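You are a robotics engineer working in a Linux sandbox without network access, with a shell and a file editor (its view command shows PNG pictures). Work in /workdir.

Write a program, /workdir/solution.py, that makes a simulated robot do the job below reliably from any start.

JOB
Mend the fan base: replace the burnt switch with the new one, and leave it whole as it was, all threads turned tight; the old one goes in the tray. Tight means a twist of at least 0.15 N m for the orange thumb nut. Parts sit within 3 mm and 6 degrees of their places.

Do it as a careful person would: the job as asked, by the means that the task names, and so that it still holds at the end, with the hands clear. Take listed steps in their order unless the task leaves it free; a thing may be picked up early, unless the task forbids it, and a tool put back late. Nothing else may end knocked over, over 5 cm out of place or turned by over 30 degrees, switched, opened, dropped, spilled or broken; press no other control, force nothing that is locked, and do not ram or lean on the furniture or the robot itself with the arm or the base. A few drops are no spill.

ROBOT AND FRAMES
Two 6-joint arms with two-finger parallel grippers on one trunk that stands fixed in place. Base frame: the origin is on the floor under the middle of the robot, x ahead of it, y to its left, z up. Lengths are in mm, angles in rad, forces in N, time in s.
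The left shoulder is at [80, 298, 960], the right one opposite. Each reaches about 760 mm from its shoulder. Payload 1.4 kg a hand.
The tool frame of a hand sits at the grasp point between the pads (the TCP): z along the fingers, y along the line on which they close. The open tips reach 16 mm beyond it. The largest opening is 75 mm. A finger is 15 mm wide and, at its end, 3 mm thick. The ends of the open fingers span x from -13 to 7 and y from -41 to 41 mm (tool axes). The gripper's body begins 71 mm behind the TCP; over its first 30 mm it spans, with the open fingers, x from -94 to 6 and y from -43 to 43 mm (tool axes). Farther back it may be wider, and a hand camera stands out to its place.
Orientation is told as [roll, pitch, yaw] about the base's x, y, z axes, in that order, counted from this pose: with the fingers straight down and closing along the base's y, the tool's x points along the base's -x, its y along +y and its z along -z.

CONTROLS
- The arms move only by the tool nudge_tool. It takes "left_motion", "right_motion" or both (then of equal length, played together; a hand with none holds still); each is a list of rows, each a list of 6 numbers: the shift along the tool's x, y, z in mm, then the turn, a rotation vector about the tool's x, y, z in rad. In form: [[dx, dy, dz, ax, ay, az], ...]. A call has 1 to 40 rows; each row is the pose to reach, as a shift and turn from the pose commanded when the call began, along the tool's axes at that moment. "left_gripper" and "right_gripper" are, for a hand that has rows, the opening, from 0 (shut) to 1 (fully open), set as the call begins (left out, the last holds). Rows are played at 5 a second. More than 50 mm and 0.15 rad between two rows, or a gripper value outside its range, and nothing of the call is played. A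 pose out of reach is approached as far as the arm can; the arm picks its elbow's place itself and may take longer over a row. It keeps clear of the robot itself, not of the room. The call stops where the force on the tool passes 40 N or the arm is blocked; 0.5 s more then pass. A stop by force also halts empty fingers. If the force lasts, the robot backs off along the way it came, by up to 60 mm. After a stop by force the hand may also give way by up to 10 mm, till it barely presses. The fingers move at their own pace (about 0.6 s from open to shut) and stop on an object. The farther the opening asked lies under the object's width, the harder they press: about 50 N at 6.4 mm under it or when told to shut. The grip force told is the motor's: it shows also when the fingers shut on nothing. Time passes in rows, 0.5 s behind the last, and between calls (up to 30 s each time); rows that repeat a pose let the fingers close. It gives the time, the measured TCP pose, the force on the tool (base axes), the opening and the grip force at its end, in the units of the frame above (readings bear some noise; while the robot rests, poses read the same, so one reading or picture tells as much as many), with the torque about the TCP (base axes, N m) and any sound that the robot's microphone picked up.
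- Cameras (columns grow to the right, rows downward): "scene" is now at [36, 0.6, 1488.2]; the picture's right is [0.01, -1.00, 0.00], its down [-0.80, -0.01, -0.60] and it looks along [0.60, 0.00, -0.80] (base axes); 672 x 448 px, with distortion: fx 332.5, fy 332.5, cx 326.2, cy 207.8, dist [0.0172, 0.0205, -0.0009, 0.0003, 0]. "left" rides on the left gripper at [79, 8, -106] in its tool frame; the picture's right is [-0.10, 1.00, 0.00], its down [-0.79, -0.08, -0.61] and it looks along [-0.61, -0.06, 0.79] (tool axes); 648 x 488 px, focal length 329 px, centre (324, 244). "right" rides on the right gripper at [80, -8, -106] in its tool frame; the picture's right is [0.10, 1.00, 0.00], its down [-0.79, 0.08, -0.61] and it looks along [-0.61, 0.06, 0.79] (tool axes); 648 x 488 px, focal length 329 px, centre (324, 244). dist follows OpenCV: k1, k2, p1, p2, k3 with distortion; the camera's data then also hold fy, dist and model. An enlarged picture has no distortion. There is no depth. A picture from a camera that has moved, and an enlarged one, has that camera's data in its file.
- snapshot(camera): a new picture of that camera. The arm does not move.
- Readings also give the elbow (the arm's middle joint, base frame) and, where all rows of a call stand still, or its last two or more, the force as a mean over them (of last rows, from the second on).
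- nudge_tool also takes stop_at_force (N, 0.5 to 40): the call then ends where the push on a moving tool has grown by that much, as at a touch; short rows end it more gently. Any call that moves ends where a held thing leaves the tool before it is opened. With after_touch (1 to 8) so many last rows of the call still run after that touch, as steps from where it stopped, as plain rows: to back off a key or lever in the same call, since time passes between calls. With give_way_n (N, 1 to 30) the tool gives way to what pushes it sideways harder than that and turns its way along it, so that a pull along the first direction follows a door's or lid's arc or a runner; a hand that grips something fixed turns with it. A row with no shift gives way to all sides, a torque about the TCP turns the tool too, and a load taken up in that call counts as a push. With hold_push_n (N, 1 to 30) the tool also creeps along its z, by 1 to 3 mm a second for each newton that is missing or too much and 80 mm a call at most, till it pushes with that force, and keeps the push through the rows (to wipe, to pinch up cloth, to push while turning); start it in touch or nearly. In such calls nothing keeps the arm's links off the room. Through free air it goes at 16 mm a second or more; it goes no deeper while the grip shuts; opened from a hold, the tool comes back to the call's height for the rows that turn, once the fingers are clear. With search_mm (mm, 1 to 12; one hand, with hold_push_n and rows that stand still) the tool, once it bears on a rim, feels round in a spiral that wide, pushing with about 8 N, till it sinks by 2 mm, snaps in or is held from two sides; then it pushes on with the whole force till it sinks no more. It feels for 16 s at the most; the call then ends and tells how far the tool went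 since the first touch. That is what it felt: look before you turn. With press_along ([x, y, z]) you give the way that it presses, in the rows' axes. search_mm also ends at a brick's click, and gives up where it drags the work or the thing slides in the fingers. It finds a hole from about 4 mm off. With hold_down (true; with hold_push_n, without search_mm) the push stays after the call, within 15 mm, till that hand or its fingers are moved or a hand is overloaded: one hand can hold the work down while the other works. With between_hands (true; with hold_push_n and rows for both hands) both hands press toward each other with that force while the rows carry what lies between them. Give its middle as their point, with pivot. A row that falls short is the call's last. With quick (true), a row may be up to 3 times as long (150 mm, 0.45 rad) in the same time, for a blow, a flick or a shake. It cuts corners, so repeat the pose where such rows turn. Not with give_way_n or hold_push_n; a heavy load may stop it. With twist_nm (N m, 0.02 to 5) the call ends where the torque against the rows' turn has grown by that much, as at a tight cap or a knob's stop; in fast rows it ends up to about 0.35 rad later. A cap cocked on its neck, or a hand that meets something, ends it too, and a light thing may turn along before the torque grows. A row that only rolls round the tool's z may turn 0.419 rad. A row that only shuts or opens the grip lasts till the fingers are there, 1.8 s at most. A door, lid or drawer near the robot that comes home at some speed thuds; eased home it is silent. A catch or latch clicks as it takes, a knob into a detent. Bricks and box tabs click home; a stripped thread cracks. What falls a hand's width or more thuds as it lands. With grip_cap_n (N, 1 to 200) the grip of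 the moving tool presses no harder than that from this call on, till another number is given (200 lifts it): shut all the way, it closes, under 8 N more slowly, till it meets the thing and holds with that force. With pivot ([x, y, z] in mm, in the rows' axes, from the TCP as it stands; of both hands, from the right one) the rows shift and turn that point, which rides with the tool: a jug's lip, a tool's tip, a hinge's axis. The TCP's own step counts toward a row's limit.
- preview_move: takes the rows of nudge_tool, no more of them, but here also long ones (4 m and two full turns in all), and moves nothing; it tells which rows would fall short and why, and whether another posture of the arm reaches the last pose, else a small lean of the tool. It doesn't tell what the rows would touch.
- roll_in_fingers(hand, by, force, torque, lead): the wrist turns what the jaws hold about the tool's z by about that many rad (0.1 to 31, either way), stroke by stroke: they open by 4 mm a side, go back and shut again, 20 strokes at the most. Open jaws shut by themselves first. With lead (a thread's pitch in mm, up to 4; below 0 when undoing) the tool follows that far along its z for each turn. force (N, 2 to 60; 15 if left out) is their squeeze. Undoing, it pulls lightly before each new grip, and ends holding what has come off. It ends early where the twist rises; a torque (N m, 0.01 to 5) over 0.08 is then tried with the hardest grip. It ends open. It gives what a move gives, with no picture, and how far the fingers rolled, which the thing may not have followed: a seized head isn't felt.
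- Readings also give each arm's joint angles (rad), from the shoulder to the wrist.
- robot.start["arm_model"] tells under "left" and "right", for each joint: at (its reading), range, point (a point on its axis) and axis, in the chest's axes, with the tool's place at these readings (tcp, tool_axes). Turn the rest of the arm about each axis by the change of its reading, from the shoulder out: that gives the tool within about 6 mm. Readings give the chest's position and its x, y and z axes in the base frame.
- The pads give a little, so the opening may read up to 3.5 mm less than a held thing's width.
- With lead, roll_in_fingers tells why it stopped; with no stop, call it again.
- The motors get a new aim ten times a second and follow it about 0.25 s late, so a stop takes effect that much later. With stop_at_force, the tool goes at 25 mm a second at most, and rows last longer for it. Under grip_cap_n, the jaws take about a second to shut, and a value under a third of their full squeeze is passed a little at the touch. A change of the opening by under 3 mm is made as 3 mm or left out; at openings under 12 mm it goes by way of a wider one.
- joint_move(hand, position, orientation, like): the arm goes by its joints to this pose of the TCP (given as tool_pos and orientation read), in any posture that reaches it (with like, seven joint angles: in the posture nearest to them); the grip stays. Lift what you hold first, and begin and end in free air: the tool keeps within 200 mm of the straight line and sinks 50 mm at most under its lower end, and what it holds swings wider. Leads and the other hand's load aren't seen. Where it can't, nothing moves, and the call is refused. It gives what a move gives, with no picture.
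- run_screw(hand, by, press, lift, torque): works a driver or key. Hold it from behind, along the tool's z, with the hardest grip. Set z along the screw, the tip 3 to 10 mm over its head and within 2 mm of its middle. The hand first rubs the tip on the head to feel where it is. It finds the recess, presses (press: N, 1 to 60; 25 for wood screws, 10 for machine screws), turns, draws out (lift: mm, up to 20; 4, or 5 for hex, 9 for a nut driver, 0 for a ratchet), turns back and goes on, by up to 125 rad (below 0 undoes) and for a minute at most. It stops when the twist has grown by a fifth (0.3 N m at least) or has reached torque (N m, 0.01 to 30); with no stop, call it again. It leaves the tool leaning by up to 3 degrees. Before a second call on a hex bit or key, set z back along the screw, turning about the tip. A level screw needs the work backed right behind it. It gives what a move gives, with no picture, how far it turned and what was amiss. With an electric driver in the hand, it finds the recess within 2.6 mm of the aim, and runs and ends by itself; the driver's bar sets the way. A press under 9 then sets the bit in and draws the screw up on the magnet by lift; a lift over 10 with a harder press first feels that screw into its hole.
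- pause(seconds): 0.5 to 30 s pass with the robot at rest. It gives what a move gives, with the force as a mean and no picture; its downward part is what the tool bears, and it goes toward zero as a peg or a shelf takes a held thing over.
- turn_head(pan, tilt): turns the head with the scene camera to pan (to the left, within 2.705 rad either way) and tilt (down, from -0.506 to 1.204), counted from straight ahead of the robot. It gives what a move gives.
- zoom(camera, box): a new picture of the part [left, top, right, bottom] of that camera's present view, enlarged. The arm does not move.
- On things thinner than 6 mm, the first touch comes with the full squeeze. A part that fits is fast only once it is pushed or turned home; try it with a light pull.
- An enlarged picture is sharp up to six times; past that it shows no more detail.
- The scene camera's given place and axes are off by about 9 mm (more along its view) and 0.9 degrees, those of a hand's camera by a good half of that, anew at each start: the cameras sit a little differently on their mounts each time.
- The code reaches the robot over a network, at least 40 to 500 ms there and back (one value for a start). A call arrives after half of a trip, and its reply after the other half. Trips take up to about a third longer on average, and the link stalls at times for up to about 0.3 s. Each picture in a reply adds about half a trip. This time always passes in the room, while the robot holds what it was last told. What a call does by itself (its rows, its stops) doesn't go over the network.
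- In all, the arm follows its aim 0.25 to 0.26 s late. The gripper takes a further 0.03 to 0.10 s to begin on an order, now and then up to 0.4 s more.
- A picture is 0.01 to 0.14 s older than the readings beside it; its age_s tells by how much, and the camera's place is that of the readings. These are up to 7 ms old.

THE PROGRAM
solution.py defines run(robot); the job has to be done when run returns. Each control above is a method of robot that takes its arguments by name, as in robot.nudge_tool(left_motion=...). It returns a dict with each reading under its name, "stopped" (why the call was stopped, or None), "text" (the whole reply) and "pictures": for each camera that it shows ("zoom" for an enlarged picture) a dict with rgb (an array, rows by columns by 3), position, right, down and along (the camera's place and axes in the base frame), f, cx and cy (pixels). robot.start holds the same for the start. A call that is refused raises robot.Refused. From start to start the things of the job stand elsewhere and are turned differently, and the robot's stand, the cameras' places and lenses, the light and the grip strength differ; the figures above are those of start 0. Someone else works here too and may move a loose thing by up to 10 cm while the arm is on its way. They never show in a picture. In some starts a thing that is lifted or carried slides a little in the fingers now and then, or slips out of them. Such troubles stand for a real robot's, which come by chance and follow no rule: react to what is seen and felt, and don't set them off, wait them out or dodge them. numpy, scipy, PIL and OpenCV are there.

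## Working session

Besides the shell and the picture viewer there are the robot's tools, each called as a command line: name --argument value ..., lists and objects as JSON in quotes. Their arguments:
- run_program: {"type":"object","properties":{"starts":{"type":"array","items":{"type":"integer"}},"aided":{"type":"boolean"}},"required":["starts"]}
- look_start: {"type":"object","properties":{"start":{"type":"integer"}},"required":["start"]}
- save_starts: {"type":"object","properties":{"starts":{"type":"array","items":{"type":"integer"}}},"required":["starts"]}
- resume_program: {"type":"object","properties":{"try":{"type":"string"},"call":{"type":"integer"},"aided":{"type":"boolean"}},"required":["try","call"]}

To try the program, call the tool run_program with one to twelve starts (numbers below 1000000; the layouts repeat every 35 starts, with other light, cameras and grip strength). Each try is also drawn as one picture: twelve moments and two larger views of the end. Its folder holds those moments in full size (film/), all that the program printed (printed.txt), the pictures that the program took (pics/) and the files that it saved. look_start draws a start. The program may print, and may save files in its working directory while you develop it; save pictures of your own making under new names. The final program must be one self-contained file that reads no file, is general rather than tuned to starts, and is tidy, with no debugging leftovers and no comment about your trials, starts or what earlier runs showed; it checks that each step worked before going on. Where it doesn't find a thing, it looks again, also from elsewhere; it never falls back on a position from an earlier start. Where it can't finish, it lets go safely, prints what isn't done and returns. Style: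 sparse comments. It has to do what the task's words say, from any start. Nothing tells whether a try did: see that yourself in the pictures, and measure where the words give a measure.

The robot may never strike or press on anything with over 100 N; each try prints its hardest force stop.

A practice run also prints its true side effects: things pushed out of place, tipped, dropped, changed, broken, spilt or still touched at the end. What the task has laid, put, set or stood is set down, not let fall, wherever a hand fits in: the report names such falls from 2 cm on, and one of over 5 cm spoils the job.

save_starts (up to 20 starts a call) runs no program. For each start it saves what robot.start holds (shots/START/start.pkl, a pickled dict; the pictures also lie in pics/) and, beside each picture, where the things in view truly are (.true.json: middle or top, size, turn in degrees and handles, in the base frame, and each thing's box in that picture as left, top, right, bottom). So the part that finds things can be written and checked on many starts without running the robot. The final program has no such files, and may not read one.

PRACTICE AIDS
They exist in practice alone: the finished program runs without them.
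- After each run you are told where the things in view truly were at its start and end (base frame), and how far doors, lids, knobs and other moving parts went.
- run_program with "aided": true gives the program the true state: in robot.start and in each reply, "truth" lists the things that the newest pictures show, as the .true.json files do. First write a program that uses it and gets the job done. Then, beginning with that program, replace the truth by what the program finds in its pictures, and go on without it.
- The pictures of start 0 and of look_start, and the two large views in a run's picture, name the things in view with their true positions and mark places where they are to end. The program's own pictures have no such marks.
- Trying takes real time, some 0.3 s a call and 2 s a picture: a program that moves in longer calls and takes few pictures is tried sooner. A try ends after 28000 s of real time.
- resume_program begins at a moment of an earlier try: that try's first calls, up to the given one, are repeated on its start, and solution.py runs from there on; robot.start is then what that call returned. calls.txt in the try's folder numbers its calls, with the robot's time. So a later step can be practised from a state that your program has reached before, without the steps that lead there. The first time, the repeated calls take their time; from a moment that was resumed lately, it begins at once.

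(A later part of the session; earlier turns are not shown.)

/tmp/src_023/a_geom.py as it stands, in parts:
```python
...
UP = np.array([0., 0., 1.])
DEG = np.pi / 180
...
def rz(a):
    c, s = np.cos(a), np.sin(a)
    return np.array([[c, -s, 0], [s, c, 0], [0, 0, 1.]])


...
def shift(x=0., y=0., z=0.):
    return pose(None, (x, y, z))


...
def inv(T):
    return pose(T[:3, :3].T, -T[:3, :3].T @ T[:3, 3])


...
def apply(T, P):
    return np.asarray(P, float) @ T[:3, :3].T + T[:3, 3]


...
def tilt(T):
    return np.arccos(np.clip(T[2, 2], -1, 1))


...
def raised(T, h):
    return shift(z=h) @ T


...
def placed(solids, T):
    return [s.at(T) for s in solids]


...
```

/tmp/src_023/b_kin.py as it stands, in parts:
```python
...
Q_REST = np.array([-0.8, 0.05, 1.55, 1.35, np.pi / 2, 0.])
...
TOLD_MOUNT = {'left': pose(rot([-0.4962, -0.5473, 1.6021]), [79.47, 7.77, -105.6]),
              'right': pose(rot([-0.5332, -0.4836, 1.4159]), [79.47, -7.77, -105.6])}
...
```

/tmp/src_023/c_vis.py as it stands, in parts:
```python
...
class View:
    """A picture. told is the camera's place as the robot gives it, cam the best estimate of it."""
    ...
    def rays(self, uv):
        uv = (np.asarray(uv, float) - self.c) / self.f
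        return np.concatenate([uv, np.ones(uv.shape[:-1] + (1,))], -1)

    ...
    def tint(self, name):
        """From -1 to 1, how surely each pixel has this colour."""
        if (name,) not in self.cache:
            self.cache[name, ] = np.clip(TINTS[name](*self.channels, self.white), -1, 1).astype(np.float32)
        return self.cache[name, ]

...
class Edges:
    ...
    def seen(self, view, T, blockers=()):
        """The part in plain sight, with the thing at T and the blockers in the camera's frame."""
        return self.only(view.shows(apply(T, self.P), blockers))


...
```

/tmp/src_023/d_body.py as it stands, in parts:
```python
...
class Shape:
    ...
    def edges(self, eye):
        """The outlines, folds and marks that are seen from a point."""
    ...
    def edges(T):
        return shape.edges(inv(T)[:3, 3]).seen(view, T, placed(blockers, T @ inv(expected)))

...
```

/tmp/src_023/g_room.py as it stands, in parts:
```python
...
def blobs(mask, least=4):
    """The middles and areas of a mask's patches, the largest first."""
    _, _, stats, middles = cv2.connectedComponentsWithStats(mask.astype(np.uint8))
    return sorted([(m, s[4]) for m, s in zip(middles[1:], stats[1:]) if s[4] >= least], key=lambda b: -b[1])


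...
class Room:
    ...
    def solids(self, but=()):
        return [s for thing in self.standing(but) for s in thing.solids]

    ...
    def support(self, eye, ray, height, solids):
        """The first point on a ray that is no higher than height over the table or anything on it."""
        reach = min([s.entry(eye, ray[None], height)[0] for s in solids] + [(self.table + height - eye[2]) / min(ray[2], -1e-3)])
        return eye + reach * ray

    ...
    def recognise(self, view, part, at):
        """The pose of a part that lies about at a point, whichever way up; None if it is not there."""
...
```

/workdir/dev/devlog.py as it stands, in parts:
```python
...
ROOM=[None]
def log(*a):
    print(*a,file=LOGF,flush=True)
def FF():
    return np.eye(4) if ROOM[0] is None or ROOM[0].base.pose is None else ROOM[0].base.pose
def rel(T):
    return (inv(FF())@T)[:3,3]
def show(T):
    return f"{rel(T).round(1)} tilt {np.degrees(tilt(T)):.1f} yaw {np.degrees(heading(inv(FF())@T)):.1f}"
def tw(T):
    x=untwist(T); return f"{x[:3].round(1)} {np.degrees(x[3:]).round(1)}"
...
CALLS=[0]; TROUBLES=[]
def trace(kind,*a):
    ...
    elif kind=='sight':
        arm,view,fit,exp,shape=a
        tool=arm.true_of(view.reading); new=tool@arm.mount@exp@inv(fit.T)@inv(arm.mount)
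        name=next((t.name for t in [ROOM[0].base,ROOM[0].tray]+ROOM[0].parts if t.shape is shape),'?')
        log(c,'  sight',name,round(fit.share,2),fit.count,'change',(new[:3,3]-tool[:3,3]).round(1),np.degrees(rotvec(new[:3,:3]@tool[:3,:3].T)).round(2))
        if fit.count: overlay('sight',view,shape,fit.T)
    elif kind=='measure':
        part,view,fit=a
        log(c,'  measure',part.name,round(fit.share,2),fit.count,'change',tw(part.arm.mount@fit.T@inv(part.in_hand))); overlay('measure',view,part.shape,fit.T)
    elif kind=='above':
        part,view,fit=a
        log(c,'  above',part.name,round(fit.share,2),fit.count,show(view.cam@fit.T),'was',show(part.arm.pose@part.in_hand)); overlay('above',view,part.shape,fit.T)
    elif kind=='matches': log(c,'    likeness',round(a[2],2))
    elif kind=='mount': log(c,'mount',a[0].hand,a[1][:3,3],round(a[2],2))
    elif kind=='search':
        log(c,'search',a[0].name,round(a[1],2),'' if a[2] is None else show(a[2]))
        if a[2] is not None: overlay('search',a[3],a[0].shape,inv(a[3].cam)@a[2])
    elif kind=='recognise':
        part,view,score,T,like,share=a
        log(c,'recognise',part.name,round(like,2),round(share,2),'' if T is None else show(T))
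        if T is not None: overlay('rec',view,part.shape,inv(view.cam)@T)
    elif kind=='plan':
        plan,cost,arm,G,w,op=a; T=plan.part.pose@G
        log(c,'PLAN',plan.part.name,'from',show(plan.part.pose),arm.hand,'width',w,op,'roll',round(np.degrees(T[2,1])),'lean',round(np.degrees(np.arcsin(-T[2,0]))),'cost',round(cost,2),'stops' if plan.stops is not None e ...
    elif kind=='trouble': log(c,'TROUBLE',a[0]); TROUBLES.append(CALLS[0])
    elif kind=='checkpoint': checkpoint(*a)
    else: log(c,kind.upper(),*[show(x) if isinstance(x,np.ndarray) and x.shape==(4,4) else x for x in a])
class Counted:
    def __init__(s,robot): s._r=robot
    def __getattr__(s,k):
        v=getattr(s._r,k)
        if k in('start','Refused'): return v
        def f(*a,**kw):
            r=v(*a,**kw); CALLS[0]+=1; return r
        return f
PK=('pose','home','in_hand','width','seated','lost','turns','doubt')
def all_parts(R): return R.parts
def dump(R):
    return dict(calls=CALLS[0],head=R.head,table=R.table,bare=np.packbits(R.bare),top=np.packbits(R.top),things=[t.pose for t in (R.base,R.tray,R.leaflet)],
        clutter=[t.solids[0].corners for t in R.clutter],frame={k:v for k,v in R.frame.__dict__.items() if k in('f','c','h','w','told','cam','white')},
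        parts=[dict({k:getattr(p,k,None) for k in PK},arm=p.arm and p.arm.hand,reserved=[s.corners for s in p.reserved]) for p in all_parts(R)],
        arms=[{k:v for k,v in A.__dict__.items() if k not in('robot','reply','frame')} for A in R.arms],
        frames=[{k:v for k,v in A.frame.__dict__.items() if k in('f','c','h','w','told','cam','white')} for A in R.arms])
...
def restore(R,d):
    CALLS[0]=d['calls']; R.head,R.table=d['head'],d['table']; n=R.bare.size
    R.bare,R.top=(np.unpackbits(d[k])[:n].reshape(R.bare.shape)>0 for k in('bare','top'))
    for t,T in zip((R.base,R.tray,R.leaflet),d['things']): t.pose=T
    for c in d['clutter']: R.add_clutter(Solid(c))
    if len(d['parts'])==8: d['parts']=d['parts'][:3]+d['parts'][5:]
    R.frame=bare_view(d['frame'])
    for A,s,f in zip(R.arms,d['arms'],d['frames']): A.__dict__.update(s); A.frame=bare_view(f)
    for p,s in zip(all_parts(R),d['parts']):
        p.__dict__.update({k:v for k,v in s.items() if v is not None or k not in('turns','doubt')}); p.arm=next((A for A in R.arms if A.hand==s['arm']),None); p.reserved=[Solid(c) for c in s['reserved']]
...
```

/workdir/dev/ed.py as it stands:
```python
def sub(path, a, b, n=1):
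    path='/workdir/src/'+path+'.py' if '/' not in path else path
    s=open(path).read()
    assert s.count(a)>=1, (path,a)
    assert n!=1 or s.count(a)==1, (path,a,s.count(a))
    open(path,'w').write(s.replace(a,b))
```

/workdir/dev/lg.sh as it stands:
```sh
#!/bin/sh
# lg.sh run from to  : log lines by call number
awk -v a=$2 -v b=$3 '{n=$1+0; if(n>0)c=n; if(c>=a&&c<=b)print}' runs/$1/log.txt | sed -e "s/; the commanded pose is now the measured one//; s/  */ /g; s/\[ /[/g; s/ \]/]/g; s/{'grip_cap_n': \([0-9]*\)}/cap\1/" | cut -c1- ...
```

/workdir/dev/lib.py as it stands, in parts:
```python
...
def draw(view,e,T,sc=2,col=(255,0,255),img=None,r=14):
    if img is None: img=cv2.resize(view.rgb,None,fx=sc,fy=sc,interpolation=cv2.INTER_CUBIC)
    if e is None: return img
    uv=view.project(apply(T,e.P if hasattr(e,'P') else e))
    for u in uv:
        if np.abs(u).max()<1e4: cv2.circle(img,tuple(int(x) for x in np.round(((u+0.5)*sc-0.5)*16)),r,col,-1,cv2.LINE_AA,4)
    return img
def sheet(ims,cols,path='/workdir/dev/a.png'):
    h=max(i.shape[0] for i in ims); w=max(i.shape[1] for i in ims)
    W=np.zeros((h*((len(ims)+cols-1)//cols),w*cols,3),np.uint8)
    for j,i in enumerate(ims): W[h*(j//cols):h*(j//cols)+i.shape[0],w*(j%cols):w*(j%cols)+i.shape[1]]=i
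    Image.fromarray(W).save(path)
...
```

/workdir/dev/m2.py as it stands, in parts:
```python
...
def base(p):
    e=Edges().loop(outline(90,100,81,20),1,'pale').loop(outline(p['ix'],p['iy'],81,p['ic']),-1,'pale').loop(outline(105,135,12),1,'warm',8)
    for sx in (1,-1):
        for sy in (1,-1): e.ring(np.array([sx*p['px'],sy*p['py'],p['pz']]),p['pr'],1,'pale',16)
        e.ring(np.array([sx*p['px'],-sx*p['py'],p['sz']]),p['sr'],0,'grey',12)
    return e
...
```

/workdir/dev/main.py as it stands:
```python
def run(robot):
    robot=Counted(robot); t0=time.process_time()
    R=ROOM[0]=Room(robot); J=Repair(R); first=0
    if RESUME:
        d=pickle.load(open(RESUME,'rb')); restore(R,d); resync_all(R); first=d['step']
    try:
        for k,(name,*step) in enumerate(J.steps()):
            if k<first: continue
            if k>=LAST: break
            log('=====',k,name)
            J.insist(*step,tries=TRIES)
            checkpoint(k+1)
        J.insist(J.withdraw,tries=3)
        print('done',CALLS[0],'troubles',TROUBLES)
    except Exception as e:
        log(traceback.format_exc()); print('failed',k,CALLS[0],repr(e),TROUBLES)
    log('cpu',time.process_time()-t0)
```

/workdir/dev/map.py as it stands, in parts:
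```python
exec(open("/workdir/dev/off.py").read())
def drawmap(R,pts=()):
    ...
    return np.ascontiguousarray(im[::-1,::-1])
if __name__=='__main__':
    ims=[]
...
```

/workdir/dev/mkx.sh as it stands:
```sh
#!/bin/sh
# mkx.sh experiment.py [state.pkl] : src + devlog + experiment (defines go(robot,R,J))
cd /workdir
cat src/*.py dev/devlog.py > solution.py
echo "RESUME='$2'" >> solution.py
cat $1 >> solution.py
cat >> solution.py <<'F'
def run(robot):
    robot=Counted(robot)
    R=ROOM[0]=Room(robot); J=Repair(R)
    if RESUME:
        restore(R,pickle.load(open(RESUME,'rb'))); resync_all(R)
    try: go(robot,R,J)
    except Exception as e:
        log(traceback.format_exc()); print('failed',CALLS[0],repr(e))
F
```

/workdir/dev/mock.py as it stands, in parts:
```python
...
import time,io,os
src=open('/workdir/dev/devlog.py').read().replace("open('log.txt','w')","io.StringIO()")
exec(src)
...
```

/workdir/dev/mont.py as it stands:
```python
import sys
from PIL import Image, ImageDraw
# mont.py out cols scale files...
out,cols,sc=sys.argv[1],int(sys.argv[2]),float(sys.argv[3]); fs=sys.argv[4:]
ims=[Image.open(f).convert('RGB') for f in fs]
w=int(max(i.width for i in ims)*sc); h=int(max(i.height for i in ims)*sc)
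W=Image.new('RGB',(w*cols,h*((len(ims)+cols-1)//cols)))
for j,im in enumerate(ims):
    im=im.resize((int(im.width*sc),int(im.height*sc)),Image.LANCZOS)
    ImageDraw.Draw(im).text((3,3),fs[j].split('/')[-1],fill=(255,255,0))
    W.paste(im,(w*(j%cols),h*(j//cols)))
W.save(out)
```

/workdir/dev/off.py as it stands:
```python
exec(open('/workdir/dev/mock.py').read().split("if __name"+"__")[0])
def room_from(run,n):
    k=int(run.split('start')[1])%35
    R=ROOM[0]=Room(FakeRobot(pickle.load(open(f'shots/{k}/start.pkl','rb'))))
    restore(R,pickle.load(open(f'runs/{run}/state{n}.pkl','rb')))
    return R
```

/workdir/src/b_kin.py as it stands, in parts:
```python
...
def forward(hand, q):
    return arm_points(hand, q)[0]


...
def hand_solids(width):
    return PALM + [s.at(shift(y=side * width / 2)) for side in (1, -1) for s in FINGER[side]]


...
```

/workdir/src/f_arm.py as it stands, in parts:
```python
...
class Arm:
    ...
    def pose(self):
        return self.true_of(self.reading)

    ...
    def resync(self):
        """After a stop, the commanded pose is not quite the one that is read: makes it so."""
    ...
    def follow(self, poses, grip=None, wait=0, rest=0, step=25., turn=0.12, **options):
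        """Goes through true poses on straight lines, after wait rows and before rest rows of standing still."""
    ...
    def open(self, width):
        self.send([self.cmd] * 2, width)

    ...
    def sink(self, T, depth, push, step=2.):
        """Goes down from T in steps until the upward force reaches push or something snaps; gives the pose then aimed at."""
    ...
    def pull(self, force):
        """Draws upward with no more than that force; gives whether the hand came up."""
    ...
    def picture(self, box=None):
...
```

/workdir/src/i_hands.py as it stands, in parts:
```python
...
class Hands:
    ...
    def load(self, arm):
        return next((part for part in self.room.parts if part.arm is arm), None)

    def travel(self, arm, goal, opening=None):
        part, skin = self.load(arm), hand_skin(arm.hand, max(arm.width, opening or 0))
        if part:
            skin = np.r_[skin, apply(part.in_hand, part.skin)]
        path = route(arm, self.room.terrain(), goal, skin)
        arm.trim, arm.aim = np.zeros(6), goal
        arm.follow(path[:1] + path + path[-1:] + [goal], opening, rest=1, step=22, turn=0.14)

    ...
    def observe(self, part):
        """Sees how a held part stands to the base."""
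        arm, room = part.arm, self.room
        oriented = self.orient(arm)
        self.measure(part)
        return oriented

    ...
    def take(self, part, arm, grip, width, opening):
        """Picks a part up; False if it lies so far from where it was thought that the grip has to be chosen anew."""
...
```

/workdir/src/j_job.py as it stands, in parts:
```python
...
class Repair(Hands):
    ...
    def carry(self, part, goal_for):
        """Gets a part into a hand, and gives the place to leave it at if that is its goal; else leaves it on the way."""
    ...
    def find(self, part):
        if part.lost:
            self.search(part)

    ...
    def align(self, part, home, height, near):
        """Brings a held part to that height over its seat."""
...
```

```bash
cd /workdir && python - <<'E'
exec(open('/workdir/dev/ed.py').read())
sub('/workdir/dev/devlog.py',"""            r=v(*a,**kw); CALLS[0]+=1; return r
""","""            r=v(*a,**kw); CALLS[0]+=1
            if 'truth' in r and k in('snapshot','zoom'): TRUTH[0]=r['truth']
            return r
""")
sub('/workdir/dev/devlog.py',"class Counted:","""TRUTH=[None]; TF=[None]
TNAME={'near':'orange thumb nut','far':'orange thumb nut','cover':'cover','battery':'carrier','burnt':'burnt','new':'new switch'}
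def truth_frame(robot):
    for t in robot.start.get('truth') or []:
        if t['name']=='black base cover': TF[0]=pose(rz((t['yaw']+90)*DEG),t['centre'][:2]+[740])
def true_of(part,T):
    if TRUTH[0] is None or TF[0] is None: return ''
    mine=apply(inv(FF())@T,part.shape.middle)
    c=[(apply(inv(TF[0]),t['centre']),t) for t in TRUTH[0] if TNAME[part.name.split()[0]] in t['name'] and 'centre' in t]
    if not c: return ''
    p,t=min(c,key=lambda x:np.linalg.norm(x[0]-mine))
    return f" TRUE {p.round(1)} t{t.get('tilt')} err {(mine-p).round(1)}"
class Counted:""")
sub('/workdir/dev/devlog.py',"tw(part.arm.mount@fit.T@inv(part.in_hand)));","tw(part.arm.mount@fit.T@inv(part.in_hand)),true_of(part,view.cam@fit.T));")
sub('/workdir/dev/devlog.py',"'was',show(part.arm.pose@part.in_hand));","'was',show(part.arm.pose@part.in_hand),true_of(part,view.cam@fit.T));")
sub('/workdir/dev/devlog.py',"round(share,2),'' if T is None else show(T))","round(share,2),'' if T is None else show(T)+true_of(part,T))")
sub('/workdir/dev/devlog.py',"things=[t.pose","tf=TF[0],things=[t.pose")
sub('/workdir/dev/devlog.py',"    CALLS[0]=d['calls'];","    TF[0]=d.get('tf'); CALLS[0]=d['calls'];")
sub('/workdir/dev/main.py',"first=0\n","first=0; truth_frame(robot)\n")
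E
cat > dev/exp4.py <<'E'
def go(robot,R,J):
    TF[0]=pose(rz(0),[530,100,740])
    nut=R.nuts[1]
    J.find(nut)
    home=None
    while home is None: home=J.carry(nut,on_stud)
    arm=nut.arm
    J.travel(arm,raised(home,nut.lift)@inv(nut.in_hand)); J.observe(nut)
    c=inv(R.base.pose)
    def where(tag):
        arm.picture(); print(tag,rel(arm.pose@nut.in_hand).round(1),true_of(nut,arm.pose@nut.in_hand),'F',arm.force.round(1),'w',arm.width)
    for aside,srch in [((0,0),0),((0,0),4),((2.5,0),0),((2.5,0),4),((0,-3),4),((-3,0),4),((0,3),4)]:
        J.align(nut,shift(*aside)@home,nut.mouth+4,1.2)
        where(f'aligned {aside}')
        arm.sink(arm.aim,nut.mouth+18,4)
        where('  sunk')
        if srch:
            down=(-UP@arm.pose[:3,:3]).tolist()
            r=robot.nudge_tool(**{arm.hand+'_motion':[[0]*6]*4},hold_push_n=6,search_mm=srch,press_along=down)
            arm.take(r)
            print('   ',{k:v for k,v in r.items() if not k.startswith(('left_','right_','chest','head p','truth','text','pictures')) or 'search' in k or 'felt' in k}, [k for k in r if k.startswith(arm.hand)][8:])
            where('  searched'); arm.resync(); J.observe(nut); where('  seen')
        ok=arm.pull(7)
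        if not ok: print('held'); break
        arm.follow([raised(home,nut.mouth+10)@inv(nut.in_hand)],rest=1); J.observe(nut)
E
sh dev/mkx.sh dev/exp4.py /workdir/runs/023_start10/state10.pkl; grep -n "cover" shots/10/pics/000_scene.true.json | cut -c1-200
```

```text
1:{"time_s": 0.0, "things": [{"name": "black base cover", "centre": [530.0, 100.0, 838.0], "size": [191.0, 171.0, 45.0], "yaw": -90.0, "tilt": 0, "foot_top_z": [816.0, 861.0], "box": [235, 158, 298, 2
```

resume_program --try "023_start10" --call 912 --aided true

```text
start 10: the program ran to its end; ended at 1749 s after 325 calls; force stops 2, the hardest at 41 N; side effects: fb nut1 is still touched; picture: runs/027_start10/film.png
truly, at the start (base frame, mm): black base cover middle [530.0, 100.0, 838.0], turned -90.0 degrees; new switch middle [340.0, 9.0, 748.0], turned 88.0 degrees; orange thumb nut middle [474.0, 168.0, 828.0], turned -90.0 degrees; orange thumb nut middle [586.0, 32.0, 828.0], turned -90.0 degrees; scrap top [539.0, -139.0, 744.0], turned -134.0 degrees; switch block middle [420.0, -140.0, 745.0], turned -90.0 degrees; tray middle [539.0, -139.0, 754.0], turned -134.0 degrees
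truly, at the end (base frame, mm): black base cover middle [530.0, 99.0, 838.0], turned -90.0 degrees; orange thumb nut middle [474.0, 168.0, 828.0], turned -15.0 degrees; orange thumb nut middle [588.0, 29.0, 855.0], turned -71.0 degrees; burnt switch middle [541.0, -139.0, 755.0], turned -28.0 degrees; scrap top [540.0, -140.0, 744.0], turned -134.0 degrees; leaflet middle [785.0, -25.0, 873.0], turned -97.0 degrees; tray middle [540.0, -140.0, 754.0], turned -134.0 degrees; switch block middle [420.0, -140.0, 745.0], turned -90.0 degrees; bulb housing middle [510.0, -748.0, 781.0], turned -65.0 degrees
7.6, "left joints allow a turn about the tool's z of": [2.443, -1.745], 'the left tool went since the first touch': [5.3, -2.9, -2.0], 'stops so far': '3, the hardest at 41 N'} ['left_elbow', "left joints allow a turn about the tool's z of"]
  searched [ 63.3 -76.   84.7]  TRUE [ 66. -73.  97.] t7 err [-3.  -3.1 -5.2] F [-0.9  0.6  6.8] w 25.2
  seen [ 64.4 -74.4  85.8]  TRUE [ 67. -74.  97.] t7 err [-3.  -0.5 -4. ] F [-0.2  0.3  0.2] w 25.2
aligned (0, -3) [ 55.5 -71.2  92. ]  TRUE [ 57. -71. 102.] t7 err [-1.5 -0.2 -2.9] F [-4.6  2.4  0.3] w 25.2
  sunk [ 55.1 -71.4  88. ]  TRUE [ 56. -71.  98.] t7 err [-0.8 -0.4 -2.8] F [ 2.7 -0.9  5.5] w 25.2
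    {'stopped': None, 't': 1653.1, "left joints allow a turn about the tool's z of": [2.443, -1.571], 'the left tool went since the first touch': [-0.1, 2.8, -4.7], 'stops so far': '3, the hardest at 41 N'} ['left_elbow', "left joints allow a turn about the tool's z of"]
  searched [ 53.8 -70.7  82. ]  TRUE [ 56. -68.  94.] t0 err [-2.3 -3.  -4.9] F [-0.7  1.1  6.6] w 25.5
  seen [ 54.4 -67.9  82.6]  TRUE [ 56. -68.  94.] t0 err [-1.8 -0.2 -4.2] F [-4.1  4.5 -1.8] w 25.5
aligned (-3, 0) [ 51.1 -67.   87.2]  TRUE [ 52. -67.  98.] t2 err [-0.9 -0.  -3.7] F [ 3.3 -2.1  1.2] w 25.2
  sunk [ 54.1 -68.5  82.2]  TRUE [ 56. -68.  94.] t0 err [-1.9 -0.5 -4.6] F [ 3.1 -0.8  5.9] w 25.2
    {'stopped': None, 't': 1711.5, "left joints allow a turn about the tool's z of": [2.443, -1.745], 'the left tool went since the first touch': [0.3, -0.2, -1.4], 'stops so far': '3, the hardest at 41 N'} ['left_elbow', "left joints allow a turn about the tool's z of"]
  searched [ 53.3 -70.9  79.8]  TRUE [ 56. -68.  94.] t0 err [-2.9 -2.9 -7.1] F [-2.1  1.3  6.7] w 25.2
  seen [ 54.  -68.8  80.4]  TRUE [ 56. -68.  94.] t0 err [-2.2 -0.9 -6.5] F [ 2.5 -1.1  3.5] w 25.2
aligned (0, 3) [ 56.5 -66.   92.6]  TRUE [ 56. -66. 104.] t2 err [ 0.4 -0.  -4.2] F [-5.4  3.2 -0.5] w 25.2
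  sunk [ 55.6 -65.2  86.4]  TRUE [ 55. -66.  98.] t2 err [ 0.5  0.8 -4.4] F [ 3.5 -1.9  4.8] w 25.2
    {'stopped': None, 't': 1742.8, "left joints allow a turn about the tool's z of": [2.443, -1.745], 'the left tool went since the first touch': [1.4, -2.4, -5.4], 'stops so far': '3, the hardest at 41 N'} ['left_elbow', "left joints allow a turn about the tool's z of"]
  searched [ 55.1 -71.2  80.2]  TRUE [ 56. -68.  94.] t0 err [-1.  -3.3 -6.6] F [-2.3  0.5  6.5] w 25.2
  seen [ 55.6 -68.7  79.4]  TRUE [ 56. -68.  94.] t0 err [-0.5 -0.7 -7.5] F [ 2.5 -1.4  2.6] w 25.2
```

```bash
cd /workdir; cut -c1-260 runs/027_start10/printed.txt | head -16; sh dev/lg.sh 027_start10 0 99999 200 | grep -v " n[0-9]" | tail -42
```

```text
aligned (0, 0) [ 55.7 -67.8  91.1]  TRUE [ 55. -68.  98.] t1 err [0.7 0.2 0.3] F [ 2.7 -0.8  1. ] w 25.2
  sunk [ 55.7 -68.   85.6]  TRUE [ 56. -68.  94.] t0 err [-0.3  0.  -1.3] F [ 1.1 -1.7  7.9] w 25.2
aligned (0, 0) [ 55.2 -68.1  92.6]  TRUE [ 57. -68. 100.] t1 err [-1.8 -0.1 -0.2] F [ 1.  -0.7  0.5] w 25.2
  sunk [ 54.5 -67.7  85.6]  TRUE [ 56. -68.  94.] t0 err [-1.4  0.3 -1.3] F [ 2.4 -1.6  6.8] w 25.2
    {'stopped': None, 't': 1523.8, "left joints allow a turn about the tool's z of": [2.443, -1.745], 'the left tool went since the first touch': [0.6, -0.3, -1.8], 'stops so far': '3, the hardest at 41 N'} ['left_elbow', "left joints allow a turn about the to
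  searched [ 53.  -70.8  82.4]  TRUE [ 56. -68.  94.] t0 err [-3.1 -2.9 -4.5] F [-2.6  0.8  6.6] w 25.2
  seen [ 53.6 -68.7  83.5]  TRUE [ 56. -68.  94.] t0 err [-2.5 -0.9 -3.4] F [-3.9  3.3  1. ] w 25.2
aligned (2.5, 0) [ 58.2 -67.2  91.5]  TRUE [ 59. -67. 101.] t1 err [-0.8 -0.2 -2.3] F [ 1.6 -1.6  0.4] w 25.2
  sunk [ 58.1 -67.9  88.1]  TRUE [ 60. -68.  98.] t1 err [-1.9  0.1 -2.7] F [ 2.4 -1.2  5.2] w 25.2
aligned (2.5, 0) [ 57.4 -68.9  91. ]  TRUE [ 59. -70.  99.] t2 err [-1.6  1.1 -0.8] F [ 3.6 -3.6  0.9] w 25.2
  sunk [ 59.5 -69.7  87.5]  TRUE [ 61. -71.  98.] t2 err [-1.6  1.4 -3.3] F [ 1.7 -0.7  8.5] w 25.2
    {'stopped': None, 't': 1597.6, "left joints allow a turn about the tool's z of": [2.443, -1.745], 'the left tool went since the first touch': [5.3, -2.9, -2.0], 'stops so far': '3, the hardest at 41 N'} ['left_elbow', "left joints allow a turn about the to
  searched [ 63.3 -76.   84.7]  TRUE [ 66. -73.  97.] t7 err [-3.  -3.1 -5.2] F [-0.9  0.6  6.8] w 25.2
  seen [ 64.4 -74.4  85.8]  TRUE [ 67. -74.  97.] t7 err [-3.  -0.5 -4. ] F [-0.2  0.3  0.2] w 25.2
aligned (0, -3) [ 55.5 -71.2  92. ]  TRUE [ 57. -71. 102.] t7 err [-1.5 -0.2 -2.9] F [-4.6  2.4  0.3] w 25.2
  sunk [ 55.1 -71.4  88. ]  TRUE [ 56. -71.  98.] t7 err [-0.8 -0.4 -2.8] F [ 2.7 -0.9  5.5] w 25.2
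1144 sight fan base 0.89 47 change [0. 1. -0.7] [0.06 0.1 0.05]
1145 measure far thumb nut 0.29 18 change [-2. -0.1 -1.9] [0.1 -0. -0.] TRUE [56. -68. 94.] t0 err [-1. -0.6 -1.6]
1145 measure far thumb nut 0.36 24 change [-1. -0.1 -3.4] [0.1 0.3 -0.] TRUE [56. -68. 94.] t0 err [-2.6 -0.4 -0.8]
1145 likeness -0.43
1150 sight fan base 0.89 50 change [-0.8 -2. -0.3] [-0.04 0.02 -0.2]
1151 measure far thumb nut 0.47 29 change [-1.7 -0.1 -1.8] [0.1 -1. -0.] TRUE [57. -72. 102.] t2 err [-0.1 1. -0.3]
1151 likeness -0.14
1151 measure far thumb nut 0.54 33 change [-0.6 -0.1 -4.] [0.1 0.5 -0.1] TRUE [57. -72. 102.] t2 err [-2.3 1.4 1.]
1151 likeness -0.15
1164 sight fan base 0.89 47 change [-0.1 -0.7 0.7] [-0.07 -0.06 -0.03]
1165 measure far thumb nut 0.29 18 change [-1.8 -0. -1.8] [0. -0.2 -0.] TRUE [57. -71. 104.] t2 err [-0.8 -0.5 -1.4]
1165 measure far thumb nut 0.53 33 change [-0.4 -0.1 -4.2] [0.1 -0.7 -0.1] TRUE [57. -71. 104.] t2 err [-3.1 -0.2 0.]
1165 likeness -0.16
1178 sight fan base 0.96 51 change [-0. 0.5 -0.6] [0.05 0.06 0.04]
1179 measure far thumb nut 0.33 23 change [-2. 0.1 -1.3] [0.1 1.7 -0.] TRUE [53. -68. 102.] t1 err [-0.7 0.5 -2.3]
1179 likeness -0.31
1179 measure far thumb nut 0.56 33 change [-0.2 -0. -4.4] [0.1 -1.4 -0.1] TRUE [53. -68. 102.] t1 err [-3.1 0.9 -0.1]
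1179 likeness -0.34
1192 sight fan base 0.96 51 change [0. -0. 0.] [-0.01 -0. 0.]
1193 measure far thumb nut 0.38 23 change [-1.9 -0.1 -2.] [0.1 -2.2 -0.] TRUE [52. -67. 98.] t1 err [-0. -0.2 -1.]
1193 likeness -0.5
1193 measure far thumb nut 0.47 28 change [-0.3 -0.1 -4.4] [0.1 -1.5 -0.] TRUE [52. -67. 98.] t1 err [-2.6 0.3 0.3]
1193 likeness -0.5
1204 sight fan base 0.85 46 change [0. 1.1 -0.4] [0.04 0.1 0.05]
1205 measure far thumb nut 0.0 0 change [-0. 0. 0.] [-0. 0. 0.] TRUE [56. -68. 94.] t0 err [-2.1 -0.8 -6.5]
1205 measure far thumb nut 0.31 18 change [-2. -0.1 -4.5] [0. 0.7 -0.] TRUE [56. -68. 94.] t0 err [-2.8 -0.8 -1.7]
1211 sight fan base 0.82 105 change [1. -1.4 2.] [-0.07 -0.26 -0.11]
1212 measure far thumb nut 0.45 27 change [-2.4 -0.1 -2.3] [0.1 -2.6 -0.] TRUE [59. -71. 113.] t1 err [1.8 -0.2 -1.1]
1212 likeness -0.1
1212 measure far thumb nut 0.3 22 change [7.1 0.2 3.1] [0.1 -3.9 -0.1] TRUE [59. -71. 113.] t1 err [-3.4 1. -10.3]
1212 likeness -0.25
1219 sight fan base 0.96 51 change [-0.1 -0.1 -0.1] [0.01 0.03 0.01]
1220 measure far thumb nut 0.26 15 change [-2.2 -0. -2.1] [-0. -2.8 0.] TRUE [56. -66. 104.] t2 err [1.9 -0.3 -1.1]
1220 measure far thumb nut 0.63 37 change [-1. -0. -5.6] [0.1 0.9 -0.1] TRUE [56. -66. 104.] t2 err [-1.5 0.3 1.1]
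1220 likeness -0.34
1229 sight fan base 0.89 47 change [-0. 1.6 -1.6] [0.12 0.21 0.09]
1230 measure far thumb nut 0.04 3 change [0.3 -0. 0.1] [-0. -0.2 0.] TRUE [56. -68. 94.] t0 err [-0.6 -0.7 -7.7]
1230 measure far thumb nut 0.26 15 change [-3.2 -0.1 -4.1] [0. -1.1 -0.] TRUE [56. -68. 94.] t0 err [0.6 -1.1 -2.2]
1236 sight fan base 0.8 102 change [0.6 -1.5 1.9] [-0.14 -0.24 -0.15]
1237 measure far thumb nut 0.32 19 change [-3.6 -0.1 -2.4] [0. 2.9 -0.] TRUE [58. -71. 115.] t1 err [3.4 -0.2 -1.7]
1237 measure far thumb nut 0.31 22 change [6.3 0.1 3.1] [0.1 -4.6 -0.] TRUE [58. -71. 115.] t1 err [-1. 0.7 -10.6]
1237 likeness -0.25
```

```bash
cd /workdir && ls runs/027_start10/ov | grep measure | tr '\n' ' '; ls runs/027_start10/pics | wc -l; L=$(ls runs/027_start10/ov/*measure* | awk 'NR==1||NR==2||NR==3||NR==4||NR==8||NR==14||NR==18||NR==20||NR==22'); python dev/mont.py dev/a.png 3 0.8 $L
```

```text
0937_measure.jpg 0940_measure.jpg 0948_measure.jpg 0956_measure.jpg 0969_measure.jpg 0983_measure.jpg 0996_measure.jpg 1007_measure.jpg 1013_measure.jpg 1026_measure.jpg 1037_measure.jpg 1051_measure.jpg 1063_measure.jpg 1077_measure.jpg 1089_measure.jpg 1095_measure.jpg 1109_measure.jpg 1123_measure.jpg 1136_measure.jpg 1145_measure.jpg 1151_measure.jpg 1165_measure.jpg 1179_measure.jpg 1193_measure.jpg 1205_measure.jpg 1212_measure.jpg 1220_measure.jpg 1230_measure.jpg 1237_measure.jpg 172
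```

View /workdir/dev/a.png

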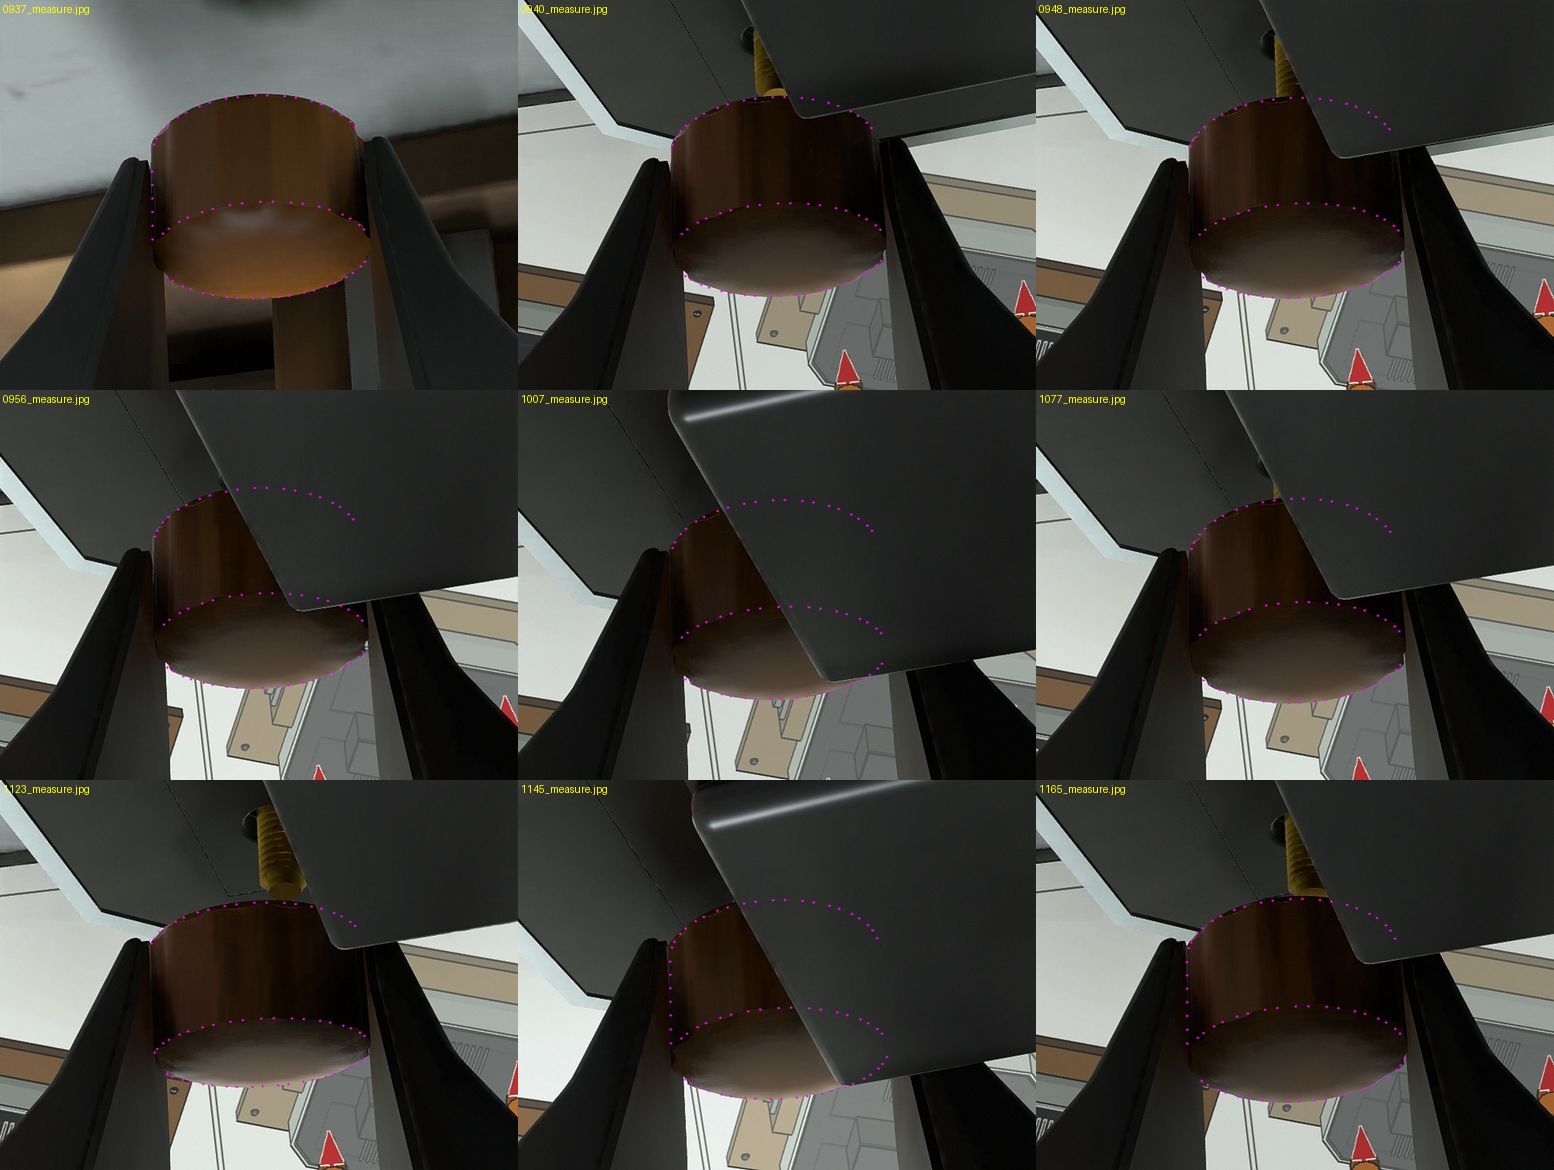

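```bash
cd /workdir && for r in runs/0{18,19,2[0-5]}_start*; do n=$(grep -c "recognise .*nut" $r/log.txt); [ $n -gt 0 ] && echo $r $n $(grep "recognise .*nut" $r/log.txt | awk '{print $1}' | tr '\n' ' ' | cut -c1-150); done; ls runs/023_start0/pics | head -5; cat dev/io_.py; head -5 runs/023_start0/calls.txt | cut -c1-200
```

```text
runs/023_start0 15 871 874 879 885 1007 1062 1068 1072 1075 1080 1087 1091 1094 1169 1170
runs/023_start1 8 821 838 841 846 851 862 868 873
runs/023_start10 9 998 1202 1207 1212 1226 1229 1242 1245 1250
runs/023_start2 7 1059 1126 1146 1150 1153 1166 1169
000_left.json
000_left.png
000_right.json
000_right.png
000_scene.json
import json, numpy as np
from PIL import Image
def load(path):
    path=path.replace('.png','').replace('.json','')
    d=json.load(open(path+'.json'))
    d={k:(np.array(v) if isinstance(v,list) else v) for k,v in d.items()}
    d['rgb']=np.array(Image.open(path+'.png').convert('RGB'))
    return d
1 7.5 s nudge_tool
2 11.9 s nudge_tool
3 12.0 s snapshot
4 13.7 s turn_head
5 13.8 s snapshotgrep: runs/024_start4/log.txt: No such file or directory
bash: [: -gt: unary operator expected
```

```bash
cd /workdir && for s in 0 1 10 2; do sh dev/lg.sh 023_start$s 0 9999 | grep "recognise .*nut" | sed "s/^/$s: /; s/ thumb nut//" | cut -c1-90; done; ls runs/023_start0/pics | grep -v json | sed -n '150,156p'; grep -c "snapshot\|zoom" runs/023_start0/calls.txt; ls runs/023_start0/pics/*.png | wc -l
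```

```text
0:  871 recognise far 0.55 0.94 [-188.3 29. 2.1] tilt 1.1 yaw -0.8
0:  874 recognise far 0.6 0.32 [-178.4 27.7 3.9] tilt 84.1 yaw 89.9
0:  879 recognise far 0 0 
0:  885 recognise far 0.68 0.88 [-189.9 24. 15.9] tilt 179.9 yaw 34.9
0: 1007 recognise far 0.5 0.89 [-102.4 312.3 8.3] tilt 86.0 yaw 26.5
0: 1062 recognise far 0 0 
0: 1068 recognise far 0 0 
0: 1072 recognise far 0.82 0.95 [-63.7 286.9 2.] tilt 1.2 yaw -0.7
0: 1075 recognise far 0.74 0.78 [-60.7 289.2 13.5] tilt 177.6 yaw 16.9
0: 1080 recognise far 0 0 
0: 1087 recognise far 0 0 
0: 1091 recognise far 0.83 0.98 [-63.5 287.3 16.3] tilt 178.8 yaw 141.1
0: 1094 recognise far 0.73 0.77 [-61.4 289.2 -0.7] tilt 2.3 yaw 1.9
0: 1169 recognise far 0 0 
0: 1170 recognise far 0 0 
1:  821 recognise far 0.52 0.37 [51.7 -86. 88.3] tilt 85.7 yaw -62.0
1:  838 recognise far 0.83 0.53 [64.4 -75.4 89.9] tilt 86.7 yaw 107.2
1:  841 recognise far 0 0 
1:  846 recognise far 0.62 0.41 [52.3 -77.1 90.2] tilt 92.0 yaw -128.6
1:  851 recognise far 0.69 0.42 [61.3 -74.6 93.] tilt 169.6 yaw -16.9
1:  862 recognise far 0 0 
1:  868 recognise far 0.78 0.46 [56.5 -75. 87.8] tilt 88.3 yaw -133.3
1:  873 recognise far 0.83 0.9 [62.4 -78.9 102.5] tilt 150.4 yaw -143.9
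10:  998 recognise far 0.87 0.55 [57. -78.5 93.4] tilt 91.3 yaw -27.5
10: 1202 recognise far 0.64 0.41 [92.8 -34.5 87.5] tilt 97.7 yaw -28.0
10: 1207 recognise far 0 0 
10: 1212 recognise far 0.89 0.62 [68.5 -42.5 94.6] tilt 165.2 yaw 28.8
10: 1226 recognise far 0.83 0.59 [22. -53.2 129.2] tilt 88.5 yaw -130.9
10: 1229 recognise far 0 0 
10: 1242 recognise far 0.86 0.7 [66.7 -51.9 88.6] tilt 82.6 yaw 107.4
10: 1245 recognise far 0 0 
10: 1250 recognise far 0 0 
2: 1059 recognise far 0.85 0.72 [52. -69. 98.1] tilt 179.2 yaw 56.2
2: 1126 recognise far 0.91 0.8 [56.2 -72. 81.4] tilt 1.3 yaw 0.2
2: 1146 recognise far 0 0 
2: 1150 recognise far 0.87 0.99 [51.2 -68.9 101.9] tilt 179.0 yaw 13.5
2: 1153 recognise far 0 0 
2: 1166 recognise far 0.86 0.98 [51.9 -68.9 86.9] tilt 1.2 yaw 2.4
2: 1169 recognise far 0 0 
659_zoom.png
672_left.png
673_zoom.png
691_left.png
692_zoom.png
694_left.png
695_zoom.png
212
215
```

```bash
cd /workdir && cat > dev/t10.py <<'E'
exec(open("/workdir/dev/off.py").read())
import re
CASES=[]
for s in (0,1,10,2):
    run=f'023_start{s}'; last=None
    for l in open(f'runs/{run}/log.txt'):
        m=re.match(r'\s*(\d+) recognise far thumb nut (\S+) (\S+) ?(\[.*?\])?(?: tilt (\S+))?',l)
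        if m and m[4]:
            CASES.append((run,int(m[1]),np.array(m[4][1:-1].split(),float),float(m[5])))
def view_of(R,run,c):
    f=glob.glob(f'runs/{run}/pics/{c:03d}_*.png')[0]; v=View(load(f))
    if v.told[2,3]>1300: v.cam=v.told@R.head
    else:
        A=R.arms[0]; v.reading=v.told@inv(TOLD_MOUNT[A.hand]); v.cam=A.true_of(v.reading)@A.mount; v.hand=placed(hand_solids(75),inv(A.mount))
    return v
if __name__=='__main__':
  ims=[]; rooms={}
  for run,c,p,t in CASES:
    if run not in rooms: rooms[run]=room_from(run,10)
    R=ROOM[0]=rooms[run]; v=view_of(R,run,c); nut=R.nuts[1]; nut.lost=True
    for A in R.arms: A.reading=forward(A.hand,Q_REST)
    uv=np.array([v.w,v.h])/2
    hs=sorted(blobs(v.tint('orange')>0,200),key=lambda b:np.linalg.norm(b[0]-uv))
    if hs: uv=hs[0][0]
    at=R.support(v.cam[:3,3],v.cam[:3,:3]@v.rays(uv),8,R.solids([nut]))
    T=R.recognise(v,nut,at)
    im=v.rgb.copy()
    if T is not None:
        Tc=inv(v.cam)@T; im=draw(v,nut.shape.edges(inv(Tc)[:3,3]).seen(v,Tc),Tc,1,r=20)
    h=im.shape[0]; x=(im.shape[1]-h)//2; im=cv2.resize(im[:,x:x+h],(260,260),interpolation=cv2.INTER_AREA)
    cv2.putText(im,f"{run[9:]}:{c} "+('-' if T is None else f"t{np.degrees(tilt(T)):.0f} z{(apply(inv(R.base.pose)@T,nut.shape.middle))[2]:.0f}"),(3,14),0,.5,(255,255,0),1); ims.append(im)
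  sheet(ims,6)
E
python dev/t10.py
```

```text
Traceback (most recent call last):
  File "/workdir/dev/t10.py", line 20, in <module>
    R=ROOM[0]=rooms[run]; v=view_of(R,run,c); nut=R.nuts[1]; nut.lost=True
                            ~~~~~~~^^^^^^^^^
  File "/workdir/dev/t10.py", line 11, in view_of
    f=glob.glob(f'runs/{run}/pics/{c:03d}_*.png')[0]; v=View(load(f))
      ~~~~~~~~~~~~~~~~~~~~~~~~~~~~~~~~~~~~~~~~~~~^^^
IndexError: list index out of range
```

View /workdir/dev/a.png

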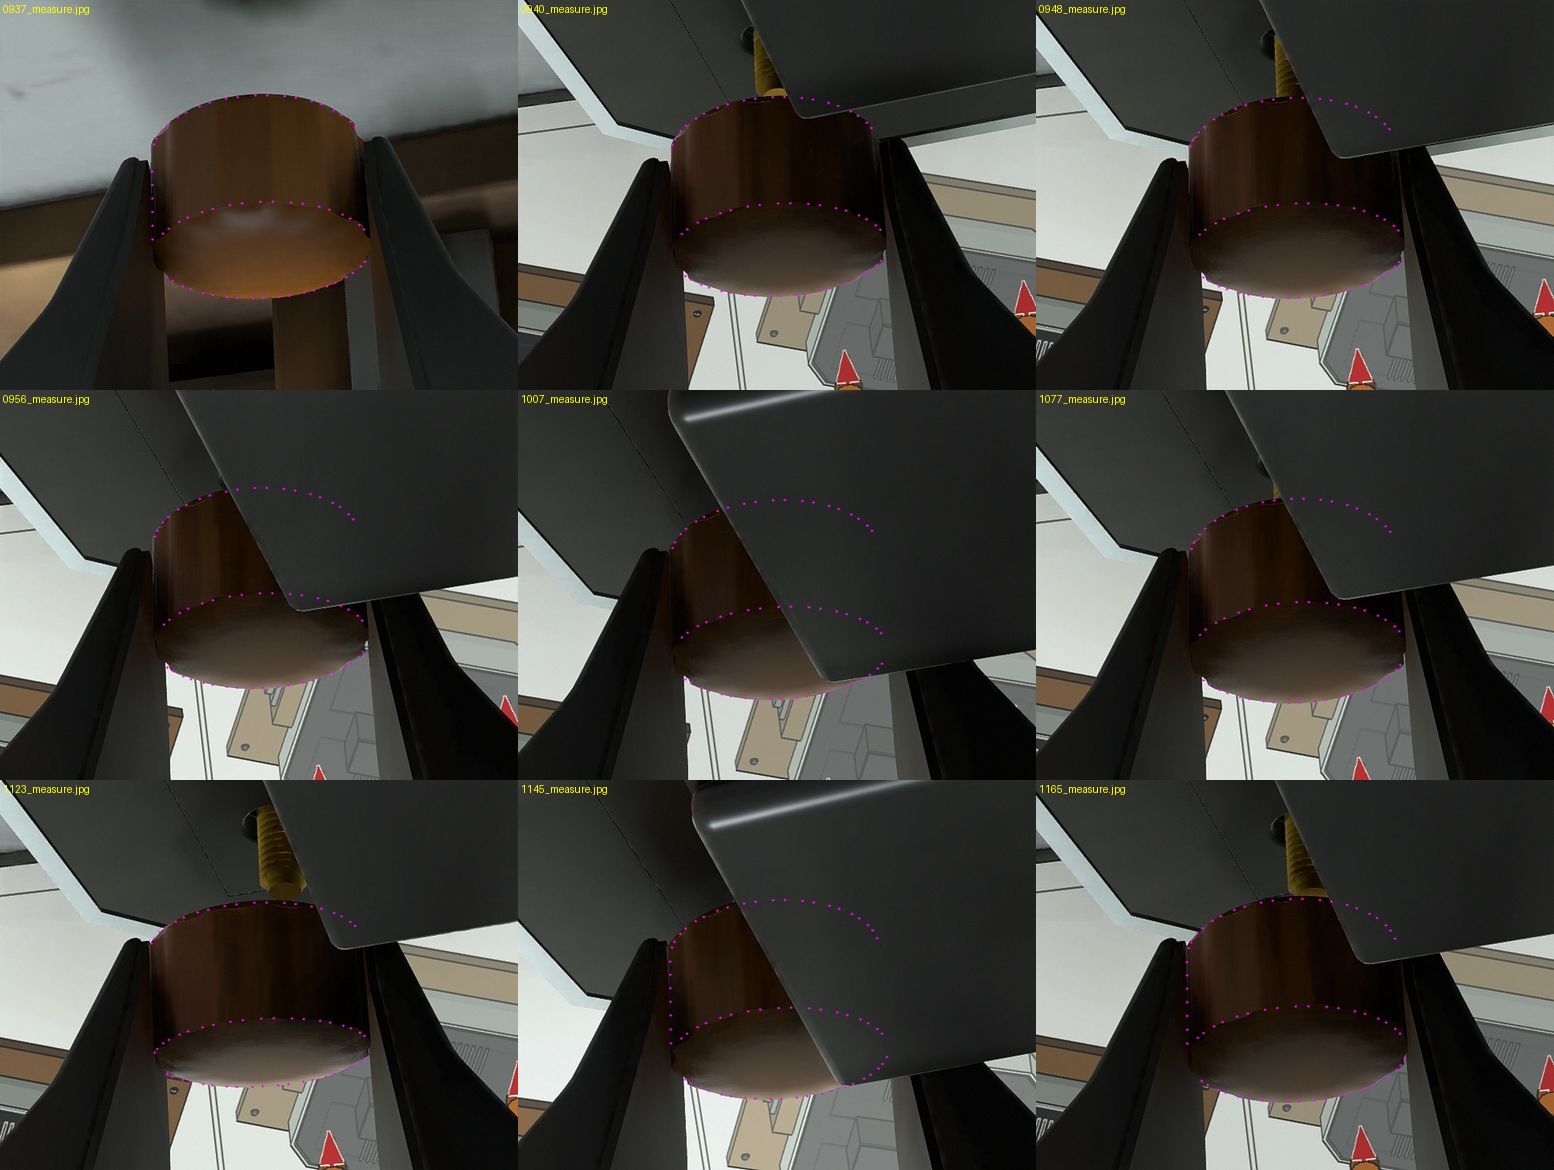

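```bash
cd /workdir && ls runs/023_start0/pics/*.png | xargs -n1 basename | sort -n | awk -F_ '$1>860 && $1<900' | tr '\n' ' '; sed -n '868,876p' runs/023_start0/calls.txt
```

```text
868 1335.5 s nudge_tool
869 1336.8 s turn_head
870 1336.9 s snapshot
871 1337.1 s zoom
872 1344.0 s nudge_tool
873 1344.1 s snapshot
874 1344.4 s zoom
875 1354.5 s nudge_tool
876 1354.6 s snapshot
```

```bash
cd /workdir && ls runs/023_start0/pics/ | tail -5; for s in 0 1 10 2; do ls runs/023_start$s/pics/*.png | wc -l;  ls runs/023_start$s/pics/ | sort -n | tail -2; done; ls runs/023_start0/ov | tail -5
```

```text
983_zoom.png
989_left.json
989_left.png
990_zoom.json
990_zoom.png
215
1230_zoom.json
1230_zoom.png
172
948_zoom.json
948_zoom.png
263
1310_zoom.json
1310_zoom.png
240
1243_zoom.json
1243_zoom.png
1155_sight.jpg
1156_measure.jpg
1166_sight.jpg
1167_sight.jpg
1168_sight.jpg
```

```bash
cd /workdir && cat >> dev/off.py <<'E'
def pic_of(run,c):
    calls=[int(l.split()[0]) for l in open(f'runs/{run}/calls.txt') if l.split()[-1] in('snapshot','zoom')]
    pics=sorted((f for f in glob.glob(f'runs/{run}/pics/*.png') if not os.path.basename(f).startswith('000')),key=lambda f:int(os.path.basename(f).split('_')[0]))
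    calls=calls[-len(pics):]
    return pics[calls.index(c)]
E
sed -i "s|f=glob.glob(f'runs/{run}/pics/{c:03d}_\*.png')\[0\]|f=pic_of(run,c)|" dev/t10.py; python dev/t10.py
```

```text
(no output)
```

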